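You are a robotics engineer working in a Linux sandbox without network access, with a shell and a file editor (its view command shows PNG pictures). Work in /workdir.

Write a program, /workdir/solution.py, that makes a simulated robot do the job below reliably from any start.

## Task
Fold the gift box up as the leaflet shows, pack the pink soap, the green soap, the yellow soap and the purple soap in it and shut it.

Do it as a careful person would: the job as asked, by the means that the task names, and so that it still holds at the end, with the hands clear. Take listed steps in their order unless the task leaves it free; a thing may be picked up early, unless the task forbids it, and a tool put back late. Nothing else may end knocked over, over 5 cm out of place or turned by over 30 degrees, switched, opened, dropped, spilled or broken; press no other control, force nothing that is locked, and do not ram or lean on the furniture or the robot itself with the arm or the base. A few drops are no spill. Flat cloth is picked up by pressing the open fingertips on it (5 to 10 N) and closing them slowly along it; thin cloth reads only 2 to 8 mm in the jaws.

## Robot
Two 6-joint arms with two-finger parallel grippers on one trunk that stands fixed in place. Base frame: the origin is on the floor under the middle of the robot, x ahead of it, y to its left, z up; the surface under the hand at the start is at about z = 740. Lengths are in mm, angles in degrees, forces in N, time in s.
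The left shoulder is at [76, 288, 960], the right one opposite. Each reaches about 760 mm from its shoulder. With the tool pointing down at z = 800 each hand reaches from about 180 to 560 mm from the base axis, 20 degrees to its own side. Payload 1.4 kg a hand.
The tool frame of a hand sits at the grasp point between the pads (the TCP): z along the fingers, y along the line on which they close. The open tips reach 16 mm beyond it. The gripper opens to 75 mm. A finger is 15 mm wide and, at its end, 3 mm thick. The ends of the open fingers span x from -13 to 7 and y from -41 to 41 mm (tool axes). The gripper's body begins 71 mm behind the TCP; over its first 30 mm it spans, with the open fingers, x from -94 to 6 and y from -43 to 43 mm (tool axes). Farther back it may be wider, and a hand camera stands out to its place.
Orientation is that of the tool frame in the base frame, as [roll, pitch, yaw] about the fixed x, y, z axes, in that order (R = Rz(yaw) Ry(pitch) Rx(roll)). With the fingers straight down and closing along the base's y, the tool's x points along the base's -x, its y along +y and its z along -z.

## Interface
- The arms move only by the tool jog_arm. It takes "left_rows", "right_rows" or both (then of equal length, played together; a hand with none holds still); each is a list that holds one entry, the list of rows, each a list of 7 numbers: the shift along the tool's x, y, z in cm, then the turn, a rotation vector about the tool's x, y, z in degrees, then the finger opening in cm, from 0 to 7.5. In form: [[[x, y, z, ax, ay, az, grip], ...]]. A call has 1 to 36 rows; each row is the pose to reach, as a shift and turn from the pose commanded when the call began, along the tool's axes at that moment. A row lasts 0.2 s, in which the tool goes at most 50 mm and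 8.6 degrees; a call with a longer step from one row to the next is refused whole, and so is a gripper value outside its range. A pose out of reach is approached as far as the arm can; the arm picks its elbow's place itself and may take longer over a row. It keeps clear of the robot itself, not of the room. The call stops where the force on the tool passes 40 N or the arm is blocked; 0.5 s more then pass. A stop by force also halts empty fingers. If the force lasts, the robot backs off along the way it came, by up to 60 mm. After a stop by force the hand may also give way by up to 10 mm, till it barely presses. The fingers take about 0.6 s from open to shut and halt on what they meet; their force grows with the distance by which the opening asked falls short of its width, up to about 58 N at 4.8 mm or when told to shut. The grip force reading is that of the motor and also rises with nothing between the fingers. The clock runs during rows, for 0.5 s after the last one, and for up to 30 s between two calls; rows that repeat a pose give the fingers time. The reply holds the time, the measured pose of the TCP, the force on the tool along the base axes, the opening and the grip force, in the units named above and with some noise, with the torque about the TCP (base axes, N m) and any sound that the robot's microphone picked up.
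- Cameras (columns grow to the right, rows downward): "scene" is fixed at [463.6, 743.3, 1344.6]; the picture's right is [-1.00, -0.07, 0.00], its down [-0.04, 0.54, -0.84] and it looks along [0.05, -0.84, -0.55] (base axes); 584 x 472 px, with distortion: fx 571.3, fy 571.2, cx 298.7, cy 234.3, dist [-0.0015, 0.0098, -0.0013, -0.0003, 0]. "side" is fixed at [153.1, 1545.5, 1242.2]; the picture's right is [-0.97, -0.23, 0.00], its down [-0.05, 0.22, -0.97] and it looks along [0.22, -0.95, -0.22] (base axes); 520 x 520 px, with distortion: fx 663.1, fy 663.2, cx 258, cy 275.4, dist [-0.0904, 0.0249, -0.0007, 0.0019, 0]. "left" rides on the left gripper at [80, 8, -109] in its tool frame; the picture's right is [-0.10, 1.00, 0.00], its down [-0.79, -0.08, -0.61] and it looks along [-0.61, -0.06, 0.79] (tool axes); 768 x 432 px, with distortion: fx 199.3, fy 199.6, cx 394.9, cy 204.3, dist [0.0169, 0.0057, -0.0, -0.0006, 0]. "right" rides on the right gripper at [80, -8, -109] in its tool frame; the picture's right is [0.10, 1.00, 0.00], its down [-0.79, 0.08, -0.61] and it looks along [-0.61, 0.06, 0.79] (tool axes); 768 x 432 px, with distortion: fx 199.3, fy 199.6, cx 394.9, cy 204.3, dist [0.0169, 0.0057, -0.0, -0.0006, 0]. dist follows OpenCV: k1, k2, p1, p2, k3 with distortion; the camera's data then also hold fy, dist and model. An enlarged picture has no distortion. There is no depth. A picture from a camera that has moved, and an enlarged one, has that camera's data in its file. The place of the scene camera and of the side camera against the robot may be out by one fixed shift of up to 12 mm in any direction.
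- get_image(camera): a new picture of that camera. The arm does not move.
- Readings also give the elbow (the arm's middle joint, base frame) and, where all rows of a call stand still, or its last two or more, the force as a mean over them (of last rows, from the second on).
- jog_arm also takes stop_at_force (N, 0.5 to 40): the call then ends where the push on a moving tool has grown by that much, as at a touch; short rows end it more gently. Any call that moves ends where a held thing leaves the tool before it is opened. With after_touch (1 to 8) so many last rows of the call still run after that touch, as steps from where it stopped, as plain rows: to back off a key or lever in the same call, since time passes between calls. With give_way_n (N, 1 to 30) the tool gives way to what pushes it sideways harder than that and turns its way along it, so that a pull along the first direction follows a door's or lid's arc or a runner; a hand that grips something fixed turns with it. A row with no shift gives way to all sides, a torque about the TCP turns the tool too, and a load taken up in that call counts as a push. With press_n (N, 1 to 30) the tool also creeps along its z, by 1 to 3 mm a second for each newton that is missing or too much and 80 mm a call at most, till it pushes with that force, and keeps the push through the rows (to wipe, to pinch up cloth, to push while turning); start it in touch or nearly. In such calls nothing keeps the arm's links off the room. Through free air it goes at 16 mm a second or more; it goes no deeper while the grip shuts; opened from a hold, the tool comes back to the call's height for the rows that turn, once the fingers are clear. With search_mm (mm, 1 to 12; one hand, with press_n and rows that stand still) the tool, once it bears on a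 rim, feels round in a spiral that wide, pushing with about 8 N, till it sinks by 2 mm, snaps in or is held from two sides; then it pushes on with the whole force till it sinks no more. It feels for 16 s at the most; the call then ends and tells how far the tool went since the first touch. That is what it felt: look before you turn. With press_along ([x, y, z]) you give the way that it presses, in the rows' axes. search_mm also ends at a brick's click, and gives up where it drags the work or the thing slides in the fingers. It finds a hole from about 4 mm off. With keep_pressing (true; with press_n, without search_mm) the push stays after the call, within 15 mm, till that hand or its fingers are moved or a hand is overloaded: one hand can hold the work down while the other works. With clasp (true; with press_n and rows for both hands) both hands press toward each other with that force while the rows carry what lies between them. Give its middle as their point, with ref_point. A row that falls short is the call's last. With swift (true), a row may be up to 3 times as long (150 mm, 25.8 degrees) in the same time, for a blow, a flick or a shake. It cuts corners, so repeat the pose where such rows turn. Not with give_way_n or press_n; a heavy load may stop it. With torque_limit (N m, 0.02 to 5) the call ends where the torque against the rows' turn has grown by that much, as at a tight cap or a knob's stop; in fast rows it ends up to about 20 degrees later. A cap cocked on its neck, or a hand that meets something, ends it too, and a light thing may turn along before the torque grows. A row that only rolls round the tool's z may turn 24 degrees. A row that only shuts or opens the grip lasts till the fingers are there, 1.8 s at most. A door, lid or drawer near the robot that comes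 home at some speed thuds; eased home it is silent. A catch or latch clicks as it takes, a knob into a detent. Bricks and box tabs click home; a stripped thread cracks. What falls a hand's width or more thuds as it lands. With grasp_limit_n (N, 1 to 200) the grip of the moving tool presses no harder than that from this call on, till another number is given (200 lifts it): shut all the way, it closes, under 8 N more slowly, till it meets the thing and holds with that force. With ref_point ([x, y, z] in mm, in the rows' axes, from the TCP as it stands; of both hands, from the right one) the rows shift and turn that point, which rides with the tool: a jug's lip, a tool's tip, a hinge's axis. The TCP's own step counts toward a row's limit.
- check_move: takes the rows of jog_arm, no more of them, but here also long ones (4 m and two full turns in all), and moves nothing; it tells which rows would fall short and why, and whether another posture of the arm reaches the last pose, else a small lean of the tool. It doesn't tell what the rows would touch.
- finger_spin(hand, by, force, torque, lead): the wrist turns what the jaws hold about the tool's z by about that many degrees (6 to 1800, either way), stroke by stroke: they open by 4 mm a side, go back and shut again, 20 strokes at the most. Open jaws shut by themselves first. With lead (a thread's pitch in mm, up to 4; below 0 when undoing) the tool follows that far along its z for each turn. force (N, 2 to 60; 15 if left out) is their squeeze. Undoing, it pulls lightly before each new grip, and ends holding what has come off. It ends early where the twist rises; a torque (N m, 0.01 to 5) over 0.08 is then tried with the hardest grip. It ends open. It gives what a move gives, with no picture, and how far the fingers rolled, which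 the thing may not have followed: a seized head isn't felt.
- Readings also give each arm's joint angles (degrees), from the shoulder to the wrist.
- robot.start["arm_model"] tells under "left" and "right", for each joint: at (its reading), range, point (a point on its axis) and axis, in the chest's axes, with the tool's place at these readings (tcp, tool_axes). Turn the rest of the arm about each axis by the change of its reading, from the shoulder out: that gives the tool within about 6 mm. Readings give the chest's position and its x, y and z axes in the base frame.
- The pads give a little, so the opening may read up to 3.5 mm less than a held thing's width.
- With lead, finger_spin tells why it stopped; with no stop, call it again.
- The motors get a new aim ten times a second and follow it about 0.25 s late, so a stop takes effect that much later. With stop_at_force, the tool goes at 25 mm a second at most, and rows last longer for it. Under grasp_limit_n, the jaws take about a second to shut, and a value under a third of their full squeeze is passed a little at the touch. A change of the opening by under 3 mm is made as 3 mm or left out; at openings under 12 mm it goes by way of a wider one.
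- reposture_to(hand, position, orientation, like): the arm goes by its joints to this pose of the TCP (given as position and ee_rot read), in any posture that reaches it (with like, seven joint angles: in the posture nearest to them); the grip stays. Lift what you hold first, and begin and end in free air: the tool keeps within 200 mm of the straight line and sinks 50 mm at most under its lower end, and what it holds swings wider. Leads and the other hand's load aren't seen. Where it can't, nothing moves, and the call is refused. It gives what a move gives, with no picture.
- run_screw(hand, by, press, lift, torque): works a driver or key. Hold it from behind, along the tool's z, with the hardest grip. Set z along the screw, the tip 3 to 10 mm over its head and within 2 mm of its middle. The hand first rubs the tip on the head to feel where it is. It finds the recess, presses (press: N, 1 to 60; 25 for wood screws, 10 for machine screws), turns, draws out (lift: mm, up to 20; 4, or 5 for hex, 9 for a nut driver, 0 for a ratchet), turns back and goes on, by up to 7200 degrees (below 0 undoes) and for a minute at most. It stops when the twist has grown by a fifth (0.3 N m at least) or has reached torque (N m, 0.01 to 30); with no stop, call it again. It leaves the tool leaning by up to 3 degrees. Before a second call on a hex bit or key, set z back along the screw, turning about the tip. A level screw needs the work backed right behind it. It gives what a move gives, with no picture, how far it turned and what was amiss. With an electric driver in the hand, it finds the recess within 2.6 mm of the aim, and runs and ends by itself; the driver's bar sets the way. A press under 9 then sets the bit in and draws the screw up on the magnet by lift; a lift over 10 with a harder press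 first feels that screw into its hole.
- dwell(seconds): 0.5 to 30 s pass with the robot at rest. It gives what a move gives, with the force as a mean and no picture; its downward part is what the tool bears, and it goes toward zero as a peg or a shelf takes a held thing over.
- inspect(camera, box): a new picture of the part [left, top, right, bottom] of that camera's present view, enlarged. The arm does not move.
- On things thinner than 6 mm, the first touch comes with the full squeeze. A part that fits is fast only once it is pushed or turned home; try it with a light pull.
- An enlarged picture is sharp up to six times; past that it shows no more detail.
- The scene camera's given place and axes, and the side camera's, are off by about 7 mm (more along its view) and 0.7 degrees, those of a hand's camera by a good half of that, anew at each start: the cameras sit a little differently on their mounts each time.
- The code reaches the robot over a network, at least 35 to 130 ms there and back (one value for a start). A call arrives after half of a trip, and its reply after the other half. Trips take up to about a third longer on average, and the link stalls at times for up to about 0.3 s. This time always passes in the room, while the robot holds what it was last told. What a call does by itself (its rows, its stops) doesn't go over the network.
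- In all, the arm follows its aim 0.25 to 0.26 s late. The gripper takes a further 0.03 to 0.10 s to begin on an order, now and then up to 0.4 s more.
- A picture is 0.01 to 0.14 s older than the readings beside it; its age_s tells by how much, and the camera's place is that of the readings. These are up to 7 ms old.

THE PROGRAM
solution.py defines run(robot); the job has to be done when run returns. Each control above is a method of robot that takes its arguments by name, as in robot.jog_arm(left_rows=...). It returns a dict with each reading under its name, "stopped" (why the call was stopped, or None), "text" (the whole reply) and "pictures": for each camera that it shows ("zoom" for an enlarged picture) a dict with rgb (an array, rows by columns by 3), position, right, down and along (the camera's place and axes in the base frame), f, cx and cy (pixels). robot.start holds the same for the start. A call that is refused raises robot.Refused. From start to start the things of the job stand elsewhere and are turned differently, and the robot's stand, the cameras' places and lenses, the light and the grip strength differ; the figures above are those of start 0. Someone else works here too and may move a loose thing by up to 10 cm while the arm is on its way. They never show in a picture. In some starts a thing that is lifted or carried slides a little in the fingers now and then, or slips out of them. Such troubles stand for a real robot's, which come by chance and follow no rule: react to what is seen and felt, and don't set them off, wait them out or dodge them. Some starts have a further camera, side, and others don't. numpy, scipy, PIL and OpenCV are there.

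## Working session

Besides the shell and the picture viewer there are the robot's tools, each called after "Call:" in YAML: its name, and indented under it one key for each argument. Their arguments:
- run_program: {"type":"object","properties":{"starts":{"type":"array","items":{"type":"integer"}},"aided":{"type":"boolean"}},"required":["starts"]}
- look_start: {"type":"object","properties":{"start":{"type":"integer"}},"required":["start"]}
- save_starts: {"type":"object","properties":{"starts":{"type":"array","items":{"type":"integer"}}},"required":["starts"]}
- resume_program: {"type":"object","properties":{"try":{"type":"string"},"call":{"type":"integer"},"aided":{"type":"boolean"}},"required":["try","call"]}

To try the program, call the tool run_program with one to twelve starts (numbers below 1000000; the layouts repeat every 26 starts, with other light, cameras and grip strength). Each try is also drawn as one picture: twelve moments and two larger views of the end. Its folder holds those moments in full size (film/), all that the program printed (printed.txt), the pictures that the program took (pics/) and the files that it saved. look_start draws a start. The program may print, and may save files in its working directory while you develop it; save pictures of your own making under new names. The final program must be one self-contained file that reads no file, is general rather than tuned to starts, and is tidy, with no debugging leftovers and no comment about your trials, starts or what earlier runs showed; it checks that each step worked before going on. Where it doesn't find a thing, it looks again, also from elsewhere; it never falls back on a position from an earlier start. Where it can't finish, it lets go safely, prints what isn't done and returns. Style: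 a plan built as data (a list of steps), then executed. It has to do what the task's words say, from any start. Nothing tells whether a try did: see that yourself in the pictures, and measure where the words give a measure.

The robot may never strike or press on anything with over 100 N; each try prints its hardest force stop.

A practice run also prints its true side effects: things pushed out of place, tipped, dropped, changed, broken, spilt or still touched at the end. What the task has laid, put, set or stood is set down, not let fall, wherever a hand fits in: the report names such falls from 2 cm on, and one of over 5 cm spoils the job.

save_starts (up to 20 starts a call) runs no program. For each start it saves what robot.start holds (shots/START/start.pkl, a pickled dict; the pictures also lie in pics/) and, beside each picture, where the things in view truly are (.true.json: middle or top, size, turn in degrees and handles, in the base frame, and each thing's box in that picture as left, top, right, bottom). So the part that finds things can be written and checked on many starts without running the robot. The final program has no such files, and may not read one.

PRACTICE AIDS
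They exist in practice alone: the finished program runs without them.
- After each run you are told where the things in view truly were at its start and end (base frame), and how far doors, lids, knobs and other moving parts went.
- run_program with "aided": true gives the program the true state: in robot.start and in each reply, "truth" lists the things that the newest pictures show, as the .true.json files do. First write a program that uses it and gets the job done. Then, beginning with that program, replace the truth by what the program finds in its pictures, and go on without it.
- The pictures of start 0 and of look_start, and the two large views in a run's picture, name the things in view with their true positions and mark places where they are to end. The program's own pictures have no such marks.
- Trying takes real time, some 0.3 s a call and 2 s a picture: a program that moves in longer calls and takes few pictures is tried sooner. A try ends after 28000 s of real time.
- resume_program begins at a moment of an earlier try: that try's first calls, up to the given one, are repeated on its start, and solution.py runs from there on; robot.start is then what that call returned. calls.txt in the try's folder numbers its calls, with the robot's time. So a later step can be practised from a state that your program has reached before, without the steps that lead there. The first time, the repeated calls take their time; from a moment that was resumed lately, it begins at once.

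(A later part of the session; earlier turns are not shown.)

```bash
cd /workdir; cat src/h_folding.py
```

```text
# ---------------------------------------------------------------- the steps of the folding

# Points on the outside of two closed fingers, from their end; the first four are its corners.
NIB = np.array([(x, side * (2.5 + 0.18 * back), -back) for back in range(0, 48, 3)
                for side in (-1, 1) for x in (-6 - 0.85 * back, 6)])
TILTS = list(itertools.product((90, 270), range(-30, 31, 10)))  # (closing, tilt) for leaning()


def sign_of(name):
    return 1 if name.startswith('right') else -1


def curl_of(box):
    return box.angles['wall top'] + box.angles['inner wall']


def is_rolled(box):
    return box.angles['front wall'] > 80 and curl_of(box) > 160


def contact(angles, name, place, axes):
    """With closed fingers ending by a place on a panel, the point of them that touches it."""
    nib = NIB @ axes.T @ panel_frame(angles, name)[0]
    on_panel = panel_at(nib + vec(*place, 0)) == INDEX[name]
    on_panel[:4] = True
    return nib[on_panel][nib[on_panel, 2].argmax()]


def touching(angles, name, place, axes, push=0.0, off=0.0):
    """Closed fingers that push on the outside of a panel, or keep so far off it."""
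    turn, origin = panel_frame(angles, name)
    depth = CARD / 2 + off + contact(angles, name, place, axes)[2]
    return Aim(origin + turn @ vec(*place, -depth), axes, force=push * turn[:, 2])


def standing(point, axes, push=0.0):
    """Closed fingers that press down on a level spot."""
    return Aim(point - UP * (NIB[:4] @ axes[2]).min(), axes, force=-UP * push)


def above(aim, height):
    return aim.unloaded().shifted(UP * height)


def front_grip(x, closing, tilt):
    """Fingers shut on the rolled front wall."""
    return Aim(vec(x, -58.3, 22), leaning(0, 0, closing, tilt))


def side_grip(side, along, tilt, flip, angle=88.0):
    """Fingers shut on a side that stands at an angle, as deep as the ears let their slanted edges."""
    axes, origin = panel_frame({side: angle}, side)
    c, s = cos_sin(tilt)
    aim = Aim(ZERO, tool_axes(axes @ vec(-sign_of(side) * c, s, 0), axes[:, 2])).flipped(flip)
    toward = -np.sign(aim.axes[1, 0])
    out = max(112, 136 - (50 - toward * along) * np.tan(np.radians(49 + toward * tilt)))
    return aim.shifted(origin + axes @ vec(out * sign_of(side), along, 0))


def side_ways(box, side, places=(0,), tilts=(0, -15, 15, -30, 30), more=lambda grip: []):
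    ways = []
    for detail in itertools.product([side], places, tilts, (False, True)):
        grip, upright = side_grip(*detail, box.angles[side]).but(gap=35), side_grip(*detail)
        cost = 0.1 * abs(detail[2] - tilts[0]) + 0.25 * (upright.point[2] - 27)
        ways.append(Way(cost, [grip.drawn_back(45), grip, *more(upright)], detail))
    return ways


def take_side(work, hand):
    """Grip a side and stand it upright."""
    hand.grasp(side_grip(*hand.way.detail, work.box.angles[hand.way.detail[0]]))
    grip = side_grip(*hand.way.detail)
    hand.follow(grip)
    if hand.arm.gap > 7:
        raise Setback('the side is not between the fingers')
    return grip


class Step:
    """A step of the plan.

    done() tells whether it still needs doing. options() lists how it could be done, each
    as the ways of one hand, or of a hand before and a hand behind the box. act() does it
    with the hands at the first aims of their ways, and leaves them clear of the box.
    loose has lists of the folds that the box may have afterwards, whether it works or not.
    """
    loose = ()
    most_tries = 5
    in_turn = False  # whether the later steps of its stage have to wait for it

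    def prepare(self, work):
        """Find out what options() needs to know."""

    def fetch(self, work, *hands):
        """Take up what the hands are to bring to the box."""

    def check(self, work):
        """See what has come of a try."""
        work.look(*self.loose)


@dataclass(frozen=True, eq=False)
class Slide(Step):
    """Slide the box through some poses, by a side if one stands and else by pressing on it."""
    turning: bool
    poses: np.ndarray = None

    def options(self, work):
        if self.turning:
            return [([way for side in ('left side', 'right side') if work.box.angles[side] > 55
                      for way in side_ways(work.box, side)],)]
        tips = [standing(vec(0, along, CARD), leaning(toward, 15, closing), 8)
                for along in (25,) for toward in range(0, 360, 90) for closing in range(0, 360, 90)]
        return [([Way(0, [above(tip, 30), tip], (tip,)) for tip in tips],)]

    def act(self, work, hand):
        shifts = np.unwrap(self.poses - self.poses[0], period=360, axis=0)
        shifts[1:-1] = (shifts[:-2] + shifts[1:-1] + shifts[2:]) / 3
        poses = work.box.pose + shifts
        if self.turning:
            grip = take_side(work, hand)
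            way = [grip.placed(*placement(pose)) for pose in poses]
        else:
            tip, = hand.way.detail
            hand.press(tip)
            way = []
            for pose, heading in zip(poses, np.gradient(poses, axis=0)):
                aim = tip.placed(*placement(pose))
                way.append(aim.but(force=aim.force + 4.4 * heading / norm(heading)))
        work.move({hand.arm: way})
        work.box = Box(poses[-1], work.box.angles)
        hand.let_go(30 if self.turning else 0)


@dataclass(frozen=True)
class Pinch(Step):
    """Crease a panel that hangs on one which lies on the table.

    One fingertip pins the lying panel while the other pushes the edge in and up. Card
    springs back, so this takes several strokes; the last folds it as far as `over`.
    """
    name: str
    along: float
    length: float
    squeeze: float
    over: float
    rest: float
    most_tries = 10

    def __str__(self):
        return f'fold the {self.name} up'

    @property
    def loose(self):
        return [any_angle(self.name)]

    def done(self, work):
        return work.box.angles[self.name] >= self.rest

    def aim(self, flip, inset, lean, gap, press=0.0, outer=0.0, told=None, inward=0.0):
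        """The inner tip on the card, inset from the crease, and the outer raised by the lean."""
        _, crease, axis, _ = PANELS[self.name]
        out = np.cross(UP, axis)
        c, s = cos_sin(lean)
        return Aim(crease + Y * self.along - out * inset + UP * CARD,
                   tool_axes(out * s - UP * c, out * c + UP * s), told or gap, TIP - Y * gap / 2,
                   -UP * (press + outer) - out * inward,
                   np.cross(out * gap, -UP * outer) / 1000).flipped(flip)

    def stance(self, angle):
        """How far out and how high the panel's edge is, and where the inner tip goes."""
        c, s = cos_sin(angle)
        out = max(self.length * c, 0) + CARD / 2 * s
        return out, self.length * s, min(69 - out, self.length + 16)

    def forces(self, effort=1.0):
        """Squeeze, press on the inner tip and push toward it."""
        squeeze = self.squeeze * effort
        return squeeze, 10 + 1.08 * squeeze, 0.36 * squeeze

    def folding(self, flip, inset, angle):
        """The outer tip on the face of the panel, which is folded over to an angle."""
        _, press, inward = self.forces()
        c, s = cos_sin(angle)
        radius = min(28, 0.45 * inset + 3)
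        x, z = inset + radius * c + CARD / 2 * s, radius * s - CARD / 2 * (1 + c)
        gap = np.hypot(x, z)
        return self.aim(flip, inset, np.degrees(np.arctan2(z, x)), gap, 0.8 * press,
                        told=gap - 2, inward=inward / 2)

    def options(self, work):
        _, height, inset = self.stance(work.box.angles[self.name])
        _, press, inward = self.forces()
        ways = []
        for flip in (False, True):
            aims = [self.aim(flip, inset, lean, 75, press, inward=inward) for lean in (-2, 22)]
            last = self.folding(flip, max(inset, self.stance(55)[2]), 125)
            ways.append(Way(0, [above(aims[0], height + 15), *aims, last], (flip,)))
        return [(ways,)]

    def act(self, work, hand):
        def aim(*values, **more):
            return self.aim(*hand.way.detail, inset, *values, **more)

        def spanning(lean):
            c, s = cos_sin(lean)
            gap = inset * c + np.sqrt(max(0, self.length ** 2 - (height + inset * s + CARD / 2) ** 2))
            return aim(lean, gap, press, told=gap - 15, inward=inward)

        before = work.box.angles[self.name]
        out, height, inset = self.stance(before)
        squeeze, press, inward = self.forces((1, 1.15, 0.9, 1.3)[work.setbacks[self] % 4])
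        hand.press(aim(-2, 75, 9, 9))
        dev.note('down', hand)  #D
        hand.tie(aim(-2, 75), turn=True)
        if before < 40:
            hand.follow(aim(-2, 75, press, 3), *[aim(-2, 72, press, 3, 60, inward)] * 3,
                        grasp_limit_n=squeeze + 2)
            dev.note('squeezed', hand, (self.name,))  #D
            gap = min(75, hand.arm.gap + 1.5)
            inset = gap - out
            hand.tie(aim(-2, gap))
            hand.follow(*map(spanning, np.linspace(0, 22, 12)), grasp_limit_n=squeeze)
            if before > 14:
                gap = (inset + 4) / cos_sin(22)[0]
                hand.follow(aim(22, gap, press, told=gap - 2, inward=inward), step=4)
        else:
            upright = aim(8, inset + 8, 0.8 * press, told=inset + 6, inward=inward / 2)
            over = [self.folding(*hand.way.detail, inset, angle)
                    for angle in np.linspace(min(115, self.over), self.over, 5)]
            hand.follow(upright, *over, grasp_limit_n=16, step=6)
        work.wait(3)
        dev.note('held', hand, (self.name,))  #D
        hand.tie(aim(21, hand.arm.gap))
        hand.follow(aim(21, 75, 0.6 * press), grasp_limit_n=200, step=4)
        hand.tie(aim(21, 75))
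        hand.follow(aim(21, 75), above(aim(10, 75), 65), step=25)


@dataclass(frozen=True)
class Ear(Step):
    """Sweep an ear in as far as `over` with closed fingers while the other hand holds the box.

    That bends a free side out, so the fingers then push it upright again.
    """
    name: str
    over: float
    rest: float

    def __str__(self):
        return f'fold the {self.name} in'

    @property
    def side(self):
        return PANELS[self.name][0]

    @property
    def loose(self):
        return [any_angle(self.name)]

    @property
    def end(self):
        return -1 if 'front' in self.name else 1

    def done(self, work):
        return work.box.angles[self.name] >= self.rest and work.box.angles[self.side] >= 72

    def spot(self, box, angle):
        """The folds at which the ear is met at an angle, and the place on it to push."""
        side = np.interp(angle, [0, 10, 90, 150, 165], [box.angles[self.side], 84, 82, 76, 71])
        place = (sign_of(self.name) * np.interp(angle, [30, 120], [104, 114]),
                 self.end * np.interp(angle, [0, 70], [110 - 2 * self.end, 100]))
        return {self.name: angle, self.side: 87 if is_rolled(box) else side}, self.name, place

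    def sweep(self, box, axes, count):
        begin = box.angles[self.name]
        aims = [touching(*self.spot(box, angle), axes) for angle in np.linspace(begin, self.over, count)]
        near = touching(*self.spot(box, begin), axes, off=10)
        return [above(near, 50), near, *aims]

    def nudge(self, box, axes):
        upright = touching({self.side: 94}, self.side, (124 * sign_of(self.name), 25 * self.end), axes, 3)
        near = upright.unloaded().shifted(vec(42 * sign_of(self.name), 0, -5))
        return [] if is_rolled(box) else [near, upright]

    def leverage(self, box, axes, angle):
        """How much a push tips the side over for what it folds the ear."""
        angles, name, place = self.spot(box, angle)
        angles[self.side] = 87 if angle < 90 else angles[self.side]
        x, y = abs(contact(angles, name, place, axes)[:2] + place)
        return (x - 86.5) / (y - 58)

    def options(self, work):
        box, sweeps = work.box, []
        for toward, lean, closing in itertools.product(range(0, 360, 45), (12, 24), range(0, 360, 45)):
            axes = leaning(toward, lean, closing)
            early, later, last = (self.leverage(box, axes, angle) for angle in (5, 25, self.over))
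            cost = 8 * last + 0.1 * lean + (0 if is_rolled(box) else 25 * max(early, later))
            sweeps.append((cost, axes))
        least = min(cost for cost, _ in sweeps)
        sweeps = [Way(cost - least, self.sweep(box, axes, 3) + self.nudge(box, axes), (axes,))
                  for cost, axes in sweeps if cost < least + 9]
        return [(sweeps, self.holds(box))[::-self.end]]

    def holds(self, box):
        """The ways to pin the far end of the blank, or to grip the front wall once it is rolled."""
        if is_rolled(box):
            grips = [front_grip(-50 * sign_of(self.name), *detail) for detail in TILTS]
            return [Way(0.1 * abs(tilt), [grip.but(gap=35).drawn_back(50), grip], (grip,))
                    for grip, (_, tilt) in zip(grips, TILTS)]
        ways = []
        for off, lean, closing in itertools.product((-40, 0, 40), (10, 25), range(0, 360, 45)):
            pin = standing(vec(0, -128 * self.end, CARD), leaning(off - 90 * self.end, lean, closing), 20)
            ways.append(Way(0.03 * abs(off), [above(pin, 30), pin], (pin,)))
        return ways

    def act(self, work, *hands):
        sweeper, holder = hands[::-self.end]
        (axes,), (hold,) = sweeper.way.detail, holder.way.detail
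        (holder.grasp if is_rolled(work.box) else holder.press)(hold)
        if work.box.angles[self.name] < self.rest + 4:
            aims = self.sweep(work.box, axes, 14)
            sweeper.follow(*aims[:2], step=15)
            sweeper.follow(*aims[2:4], step=5)
            sweeper.follow(*aims[4:])
            work.wait(3)
            dev.note('swept', sweeper, (self.name, self.side))  #D
            back = [touching(*self.spot(work.box, angle), axes) for angle in np.linspace(self.over, 80, 8)]
            sweeper.follow(*back, above(back[-1], 50))
            work.box = work.box.bent({self.name: 0.66 * (self.over - 25)})
        if nudge := self.nudge(work.box, axes):
            near, upright = nudge
            sweeper.follow(above(near, 30), near)
            sweeper.follow(upright, upright, step=6)
            dev.note('nudged', sweeper, (self.name, self.side))  #D
            sweeper.follow(near, above(near, 30))
            work.box = work.box.bent({self.side: 79.0})
        holder.let_go(holder.way.aims[0].gap)


def roll_folds(wall, curl):
    top = min(max(curl / 2, curl - 11), 90)
    return {'front wall': wall, 'wall top': top, 'inner wall': curl - top}


def raising(x, closing, tilt, wall, off=0.0):
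    """Closed fingers that push the front wall up to an angle by the far end of its card."""
    axes = leaning(-90, np.interp(wall, [20, 60], [40, 30]), closing, tilt)
    push = 0 if off else np.interp(wall, [70, 80, 91], [2.5, 3, 5.5])
    return touching(roll_folds(wall, 4 if off else 22), 'inner wall', (x, -144), axes, push, off)
< truncated lines 353-389 >
...    Aim(vec(x, -149, 14), low, force=Y + UP)]

    def options(self, work):
        def aims(*detail):
            low = self.under(*detail)[0]
            return [above(low, 40), low, raising(*detail, 50), raising(*detail, 91)]

        return front_options(work.box, aims, (15, 45), 38)

    def act(self, work, lifter, holder):
        detail = lifter.way.detail
        under = self.under(*detail)
        grip = take_side(work, holder)
        holder.follow(above(grip, 38))
        lifter.follow(*under[:2])
        lifter.follow_with(holder, [grip, grip.but(force=-20 * UP)], under[2], step=8)
        dev.note('under', lifter, ROLLED)  #D
        lifter.follow(*(raising(*detail, wall) for wall in range(21, 92, 10)), step=8)
        work.wait(2)
        dev.note('up', lifter, ROLLED)  #D
        back = [raising(*detail, wall, off) for wall, off in ((80, 1), (65, 1), (48, 8))]
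        lifter.follow(*back, back[-1].shifted(-25 * Y))
        holder.let_go()
        work.box = work.box.bent({'front wall': 50.0, 'wall top': 2.0, 'inner wall': 2.0})


@dataclass(frozen=True)
class Roll(Step):
    """Roll the end of the front wall in over the ears, while the other hand holds a side.

    At the end the roll is squeezed and the hand rocked toward the lid, which drags the
    inner wall down and its tabs into their slots.
    """
    loose = FrontWall.loose

    def __str__(self):
        return 'roll the front wall over the ears'

    def done(self, work):
        hopeful = work.clicks or work.tries[Lock()] < work.tries[self]
        return hopeful and is_rolled(work.box)

    def righting(self, box, x, closing, tilt):
        """The aims that stand the wall upright and bring its end level, by how curled that is."""
        wall = min(box.angles['front wall'], 70)
        if curl_of(box) < 70:
            near = raising(x, closing, tilt, wall, 12)
            pushes = [raising(x, closing, tilt, wall + (91 - wall) * part) for part in np.linspace(0, 1, 5)]
            pushes[:2] = [aim.but(force=aim.force * part) for aim, part in zip(pushes, (0.2, 0.6))]
            curling = self.curling(x, closing, tilt)[:3]
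            return [aim.but(gap=curling[0].gap, at=curling[0].at)
                    for aim in (near.shifted(-12 * Y), near, *pushes)] + curling
        low = np.clip(48 * cos_sin(wall)[1] - 6, 8, 30)
        return [Aim(vec(x, y, z), leaning(-90, lean, closing, tilt), gap,
                    TIP - Y * cos_sin(closing)[1] * gap / 2, push * Y)
                for y, z, lean, gap, push in (
                    (-122, low + 45, 38, 75, 0), (-122, low, 38, 75, 0), (-104, low, 38, 75, 0),
                    (-88, 30, 38, 75, 2), (-75, 37, 38, 75, 3), (-63, 41, 38, 75, 5),
                    (-63, 41, 38, 45, 5), (-63, 37, 25, 42, 5))]

    def curling(self, x, closing, tilt):
        """The aims that roll the card in with the inner finger, while the outer backs the wall."""
        aims = []
        for curl, lean, spare, push in ((40, 30, 15, 7), (65, 28, 15, 7), (90, 25, 18, 7), (105, 20, 6, 7),
                                        (120, 15, 0, 7), (135, 10, -3, 7), (150, 5, -3, 0)):
            turn, origin = panel_frame(roll_folds(90, curl), 'inner wall')
            point = origin + turn @ vec(x, np.interp(curl, [40, 90], [-143, -146]), -CARD / 2)
            gap = 45 if curl < 80 else (point[1] + 63) / cos_sin(lean)[0]
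            tip = TIP + Y * cos_sin(closing)[1] * (gap + max(0, spare)) / 2
            aims.append(Aim(point, leaning(-90, lean, closing, tilt), gap + spare, tip,
                            push * (turn[:, 2] if curl <= 100 else -UP)))
        return aims

    @staticmethod
    def squeezing(x, closing, tilt, lean, press=0.0, torque=0.0):
        """The roll between the fingers, with the hand rocked toward the lid."""
        return Aim(vec(x, -58.3 - 0.18 * lean, 28), leaning(90, lean, closing, tilt),
                   force=-UP * press, torque=-X * torque)

    def options(self, work):
        def aims(*detail):
            first = self.righting(work.box, *detail)
            return [*first[:2], first[-4], first[-3], first[-1], self.curling(*detail)[5],
                    self.squeezing(*detail, 9, 16, 1.5)]

        return front_options(work.box, aims, (0, -25), 0)

    def act(self, work, roller, holder):
        holder.follow(take_side(work, holder).but(force=-20 * UP))
        roller.follow(*self.righting(work.box, *roller.way.detail), step=8)
        dev.tab('90', roller)  #D
        if norm(roller.arm.actual().point - roller.arm.aim.point) > 22:
            raise Setback('the finger has slipped off the card')
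        with suppress(Slip):
            roller.follow(*self.curling(*roller.way.detail)[3:], step=4, grasp_limit_n=25)
        dev.tab('curled', roller)  #D
        shut = False
        for _ in range(6):
            shut = self.squeeze(roller, 0 if shut else 8) and self.rock(work, roller)
            if work.clicks >= 2:
                break
        roller.follow(above(self.squeezing(*roller.way.detail, 0).but(gap=28), 45), grasp_limit_n=200)
        dev.tab('out', roller)  #D
        holder.let_go()
        work.box = work.box.bent({'front wall': 90.0, 'wall top': 80.0, 'inner wall': 99.0})

    def squeeze(self, hand, lean):
        """Shut the roll, with an upward pull that lifts its tabs over the base. Tells if it shut."""
        aims = [self.squeezing(*hand.way.detail, lean * part, -2).shifted(-4 * UP)
                for part in (1, 0.5, 0, 0, 0)]
        with suppress(Slip):
            hand.follow(aims[0].unloaded().but(gap=26).shifted(Y * lean / 2), step=4)
        with suppress(Slip):
            hand.follow(*aims[1:], grasp_limit_n=200)
        dev.tab('shut', hand)  #D
        if not 6 < hand.arm.gap < 30:
            raise Setback('the roll is not between the fingers')
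        return hand.arm.gap < 12

    def rock(self, work, hand):
        """Rock the squeezed roll toward the lid; then open the fingers and stand them upright."""
        def squeezing(*values):
            return self.squeezing(*hand.way.detail, *values)

        frame = hand.frame
        hand.tie(squeezing(0))
        hand.follow(squeezing(0, 16))
        torque = 0.3 + 0.062 * np.clip(TABLE + RIM - hand.arm.actual().point[2], 12, 30)
        for lean in (6, 9, 12):
            rocked = squeezing(lean, 16, torque)
            hand.follow(rocked, rocked, turn=2)
            dev.tab('rocked %d' % lean, hand)  #D
            if work.clicks >= 2:
                break
        hand.follow(rocked.but(force=ZERO))
        hand.follow(*[rocked.but(force=ZERO, torque=rocked.torque * part, gap=28) for part in (1, 0.7, 0)])
        dev.tab('opened', hand)  #D
        hand.frame = frame
        hand.follow(squeezing(0).but(gap=28))
        return True


@dataclass(frozen=True)
class Lock(Step):
    """Press the roll home; both of its tabs must have clicked into their slots."""
    loose = Roll.loose

    def __str__(self):
        return 'click the tabs into their slots'

    def done(self, work):
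        wanted = 2 if work.tries[self] < 3 else 1
        return work.tries[self] and work.clicks >= wanted and Roll().done(work)

    def options(self, work):
        x = (0, 45, -45)[work.tries[self] % 3] if work.clicks else 0
        tips = [standing(vec(x, -57, RIM), leaning(toward, lean, closing), 26)
                for closing in (0, 180) for toward, lean in ((90, 5), (0, 10), (180, 10), (-90, 10))]
        return [([Way(0, [above(tip, 25), tip], (tip,)) for tip in tips],)] if Roll().done(work) else []

    def act(self, work, hand):
        tip, = hand.way.detail
        hand.press(tip)
        work.wait(1)
        dev.tab('pressed', hand)  #D
        hand.let_go(0)
        work.box = work.box.bent({'wall top': 88.0, 'inner wall': 91.0})


@dataclass(frozen=True)
class BackWall(Step):
    """Raise the back wall.

    The hand in front tips the box by its front wall, so that the other can get a
    fingertip under the lid, and then holds it down.
    """
    loose = [[{'back wall': wall, 'lid': lid}
              for wall in np.arange(1, 62, 6.0) for lid in np.arange(1, 62, 6.0)]]
    in_turn = True

    def __str__(self):
        return 'raise the back wall'

    def done(self, work):
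        return work.box.angles['back wall'] > 30

    @staticmethod
    def grips(closing, tilt):
        """The front wall held as the box lies, and with the box tipped forward."""
        grip = front_grip(0, closing, tilt)
        pivot, turn = -63 * Y, rot(14 * X)
        return grip, grip.placed(pivot - turn @ pivot + 3 * UP, turn)

    @staticmethod
    def strokes(box, closing, tilt):
        """The aims that go under the lid, and those that raise it, ever nearer to its crease."""
        low = leaning(90, 40, closing, tilt)
        under = [Aim(vec(0, 250, 10), low), Aim(vec(0, 206, 10), low),
                 Aim(vec(0, 203, 16), low, force=UP - Y)]
        up = []
        for wall in np.linspace(14, 86, 7):
            lid = min(9 + wall / 12 + 1.3 * box.angles['lid'], 75)
            out, push = (np.interp(wall + lid, [23, 50, 79, 102], values)
                         for values in ([92, 80, 42, 26], [1.5, 2, 2.5, 3.5]))
            up.append(touching({'back wall': wall, 'lid': lid}, 'lid', (0, 109.6 + out), low, push))
        return under, up

    def options(self, work):
        holds, lifts = [], []
        for detail in TILTS:
            (grip, tipped), (under, up) = self.grips(*detail), self.strokes(work.box, *detail)
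            aims = [grip.but(gap=35).drawn_back(50), grip.but(force=-10 * UP), tipped]
            holds.append(Way(0.2 * abs(detail[1]), aims, detail))
            aims = [above(under[0], 70).shifted(25 * Y), up[3], under[0], up[-1]]
            lifts.append(Way(0.2 * abs(detail[1]), aims, detail))
        return [(holds, lifts)]

    def act(self, work, holder, lifter):
        grip, tipped = self.grips(*holder.way.detail)
        under, up = self.strokes(work.box, *lifter.way.detail)
        holder.grasp(grip)
        holder.follow(tipped)
        lifter.follow(under[0].shifted(25 * Y), *under[:2])
        lifter.follow_with(holder, [grip, grip.but(force=-10 * UP)], under[2], step=8)
        lifter.follow(*up, step=8)
        work.wait(3)
        dev.note('up', lifter, LIDDED)  #D
        lifter.follow(up[-2].unloaded(), up[-3].unloaded(), up[-3].unloaded().shifted(90 * Y), step=10)
        holder.let_go()
        work.box = work.box.bent({'back wall': 45.0, 'lid': 10.0})


class Shut(Step):
    """Bring the lid over, tuck its flap in behind the front wall and press it home.

    The hand in front first holds the box and then pushes on the flap. The hand behind
    ends with both fingertips on the lid, the rear one holding the box down.
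    """
    loose = [[{'back wall': wall, 'lid': lid, 'flap': 86.0 if wall + lid > 160 else 62.0}
              for wall in np.arange(8, 91, 10.0) for lid in np.arange(4, 95, 8.0)]]
    WALL, SPAN = 87, 62.0

    def __str__(self):
        return 'shut the lid'

    def done(self, work):
        return work.box.angles['back wall'] + work.box.angles['lid'] > 175

    def raised(self, slope):
        return {'back wall': self.WALL, 'lid': 180 - self.WALL - slope}

    def tucking(self, closing, tilt):
        """The aim that holds the box, and those that push the flap in as the lid sinks."""
        axes = leaning(-90, 45, closing, tilt)
        pushes = [touching({**self.raised(slope), 'flap': flap}, 'flap', (0, 222.6 + out), axes, push, off)
                  for slope, flap, out, push, off in (
                      (28, 57, 26, 0, 12), (28, 60, 26, 0.5, 0), (28, 80, 26, 3, 0),
                      (27, 103, 27, 5.5, 0), (21, 101, 25, 5.8, 0), (14, 99, 21, 6.5, 0))]
        return Aim(vec(0, -58, RIM + 1), axes, force=2 * Y - 12 * UP), pushes

    def astride(self, closing, tilt, slope, pull, press, push):
        """Both tips on the lid: the rear one pulls and presses, the other pushes on the lid."""
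        turn, origin = panel_frame(self.raised(slope), 'lid')
        tip = TIP + Y * cos_sin(closing)[1] * (self.SPAN / 2 + 1.2)
        return Aim(origin + turn @ vec(0, 118.2, -CARD / 2), leaning(90, slope, closing, tilt),
                   self.SPAN, tip, turn[:, 2] * push - Y * pull - UP * press,
                   np.cross(turn[:, 1] * (self.SPAN + 2.4), turn[:, 2] * push) / 1000)

    def swinging(self, box, closing, tilt):
        """The aims that swing the lid over the box with one tip, and set the other on it."""
        aims = []
        for wall, lid, lean, push, off in (
                (min(45, box.angles['back wall']), 8, 60, 0, 15), (55, 14, 56, 1, 0),
                (70, 24, 48, 1.7, 0), (82, 36, 40, 2, 0), (87, 50, 32, 2.3, 0), (87, 64, 26, 2.5, 0)):
            turn, origin = panel_frame({'back wall': wall, 'lid': lid}, 'lid')
            tip = TIP - Y * cos_sin(closing)[1] * (self.SPAN / 2 + 1.2)
            aims.append(Aim(origin + turn @ vec(0, 120.6 + self.SPAN, -CARD / 2 - off),
                            leaning(90, lean, closing, tilt), self.SPAN, tip, push * turn[:, 2]))
        return [aims[0].shifted(30 * Y), *aims,
                self.astride(closing, tilt, 28, 0, 3, 2), self.astride(closing, tilt, 28, 0, 9, 1)]

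    def options(self, work):
        tucks, swings = [], []
        for detail in TILTS:
            (hold, pushes), aims = self.tucking(*detail), self.swinging(work.box, *detail)
            tucks.append(Way(0.2 * abs(detail[1]), [above(hold, 25), hold, pushes[0], pushes[3]], detail))
            aims = [*aims[:2], aims[4], aims[-1], self.astride(*detail, 0, 0, 4, 7)]
            if abs(detail[1]) <= 10:
                swings.append(Way(0.5 * abs(detail[1]), aims, detail))
        return [(tucks, swings)]

    def act(self, work, tucker, closer):
        def astride(*values):
            return self.astride(*closer.way.detail, *values)

        hold, pushes = self.tucking(*tucker.way.detail)
        tucker.press(hold)
        closer.follow(*self.swinging(work.box, *closer.way.detail), step=8)
        dev.note('swung', closer, LIDDED)  #D
        tucker.follow(hold.unloaded(), hold.unloaded().shifted(vec(0, -35, 2)),
                      pushes[0].shifted(vec(0, -25, -5)), pushes[0])
        for push, slope in zip(pushes[1:], (28, 28, 27, 21, 14)):
            tucker.follow_with(closer, [astride(slope, 0.6 * push.force[1], 9, 1.5)], push, step=5)
            dev.note('push', tucker, LIDDED)  #D
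        away = [pushes[-1].unloaded().shifted(shift) for shift in (vec(0, -4, 1), vec(0, -50, 30))]
        tucker.follow_with(closer, [astride(13, 0, 9, 3)] * 2, *away, step=8)
        dev.note('out', closer, LIDDED)  #D
        closer.follow(astride(6, 0, 6, 5), astride(0, 0, 4, 7), step=4, turn=2)
        work.wait(3)
        dev.note('home', closer, LIDDED)  #D
        closer.let_go(self.SPAN)
        work.box = work.box.bent({'back wall': 88.0, 'lid': 92.0, 'flap': 86.0})
```

```bash
cd /workdir; sed -n 350,392p src/h_folding.py; cat src/z_plan.py
```

```text
    axes = leaning(-90, np.interp(wall, [20, 60], [40, 30]), closing, tilt)
    push = 0 if off else np.interp(wall, [70, 80, 91], [2.5, 3, 5.5])
    return touching(roll_folds(wall, 4 if off else 22), 'inner wall', (x, -144), axes, push, off)


def front_options(box, aims_of, offsets, lift):
    """The ways of a hand at the front wall, offset toward a side, and of one that holds that."""
    options = []
    for side in ('left side', 'right side'):
        ways = []
        for x, (closing, tilt) in itertools.product(offsets, TILTS):
            detail = x * sign_of(side), closing, tilt
            ways.append(Way(0.1 * abs(tilt) + 0.05 * abs(x), aims_of(*detail), detail))
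        options.append((ways, side_ways(box, side, (22, 6), (-30, -15, 0),
                                        lambda grip: [above(grip, lift), grip.but(force=-20 * UP)])))
    return options


class FrontWall(Step):
    """Raise the front wall.

    The hand behind lifts the box by a side, so that the other can get a fingertip under
    the card, and then holds it down.
    """
    loose = [[{'front wall': wall, 'wall top': top, 'inner wall': inner}
              for wall in np.arange(2, 91, 8.0)
              for top, inner in ((3, 3), (25, 10), (50, 12), (55, 38), (46, 62), (80, 99), (90, 89))
              if wall > 85 or top + inner < 160]]

    def __str__(self):
        return 'raise the front wall'

    def done(self, work):
        return work.box.angles['front wall'] > 35

    @staticmethod
    def under(x, closing, tilt):
        low = leaning(-90, 40, closing, tilt)
        return [Aim(vec(x, -183, 10), low), Aim(vec(x, -153, 9), low),
                Aim(vec(x, -149, 14), low, force=Y + UP)]

    def options(self, work):
        def aims(*detail):


# ---------------------------------------------------------------- the plan

# The stages come in this order. A step that comes up again is only done again if its fold has sagged.
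PLAN = [
    [Pinch(name, along=0, length=48.2, squeeze=13.5, over=142, rest=74)
     for name in ('left side', 'right side')],
    [Ear(name, over=152, rest=75) for name in ('left front ear', 'right front ear')]
    + [Ear(name, over=165, rest=75) for name in ('left back ear', 'right back ear')],
    [FrontWall()],
    [Roll(), Lock()],
    [Pinch(name, along=180, length=40.3, squeeze=12, over=162, rest=86)
     for name in ('left wing', 'right wing')],
    [Pinch('flap', along=0, length=40.3, squeeze=16.5, over=100, rest=45)],
    [Ear(name, over=160, rest=86) for name in ('left back ear', 'right back ear')],
    [BackWall()],
    [Pack('pink', (-40, -17)), Pack('green', (-16, 23)),
     Pack('yellow', (16, -17)), Pack('purple', (40, 23))],
    [BackWall(), Shut()],
]
MOST_SETBACKS = 6


def attempt(work, step, choice):
    """Bring the hands up to the box, make sure that it still lies so, and do the step."""
    planned = work.box
    hands = [Hand(work, arm, way) for arm, way in choice]
    work.park(*(work.arms if len(hands) == 2 else [work.other(hands[0].arm)]))
    step.fetch(work, *hands)
    [dev.log('  way', hand.arm.name, [d for d in hand.way.detail if np.isscalar(d)], 'cost', float(hand.way.cost), 'rating', rating(work, hand.arm, hand.way, work.box.pose[None])) for hand in hands]  #D
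    goals = {hand.arm: hand.way.aims[0].placed(*hand.frame) for hand in hands}
    for arm in work.lower_first(goals):
        if arm in goals:
            work.travel(arm, goals[arm])
    if not work.look(moving_on=False) or work.box.distance(planned) > 20:
        raise Setback('the box is not where it was')
    hands = [Hand(work, arm, way) for arm, way in choice]
    for hand in hands:
        hand.follow(hand.way.aims[0])
        work.settle(hand.arm)
    step.act(work, *hands)
    work.tries[step] += 1
    if len(hands) == 2:
        work.park(*work.arms)
    step.check(work)


def next_move(work, steps, later):
    """One of the steps and how to do it, or else a slide toward a place where one can be done."""
    if steps[0].in_turn:
        steps, later = steps[:1], steps[1:] + later
    for step in steps:
        step.prepare(work)
        least = DOABLE + 2 * min(work.setbacks[step], 2)
        if choice := best_ways(work, step, work.box.pose, least):
            return step, choice
    for step in later:
        step.prepare(work)
    turning = max(work.box.angles['left side'], work.box.angles['right side']) > 55
    for least in (GOOD, FAIR, DOABLE + 0.3):
        if leg := first_leg(work, steps, later, Slide(turning), least):
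            arm, way, poses = leg
            return Slide(turning, poses), [(arm, way)]
    for step in steps:
        if choice := best_ways(work, step, work.box.pose, 0.5):
            return step, choice
    raise Setback('there is no good place for the box')


def complete(work, stage, next_stage=()):
    """Work at a stage until the pictures show all its steps done."""
    for _ in range(15 * len(stage)):
        steps = [step for step in stage if not step.done(work)]
        if not steps:
            return
        step = steps[0]
        if work.tries[step] >= step.most_tries or work.setbacks[step] >= MOST_SETBACKS:
            break
        try:
            step, choice = next_move(work, steps, [step for step in next_stage if not step.done(work)])
            dev.step(work, step)  #D
            attempt(work, step, choice)
        except Setback:
            import sys; dev.log('SETBACK', sys.exc_info()[1])  #D
            work.setbacks[step if step in stage else steps[0]] += 1
            work.withdraw()
            step.check(work)
    raise Stuck(f'it did not work to {step}')


def run(robot):
    dev.take(robot.start.get('truth'))  #D
    work, left = Workplace(robot), list(PLAN)
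    try:
        work.get_ready()
        while left:
            dev.mark(work, len(PLAN) - len(left))  #D
            complete(work, *left[:2])
            left.pop(0)
    except Exception as trouble:
        import traceback; dev.log('STUCK', trouble, traceback.format_exc())  #D
        undone = [str(step) for stage in left for step in stage if not (work.box and step.done(work))]
        print(f'Stopped: {trouble}. Not done:', ', '.join(dict.fromkeys(undone)))
    work.withdraw()
```

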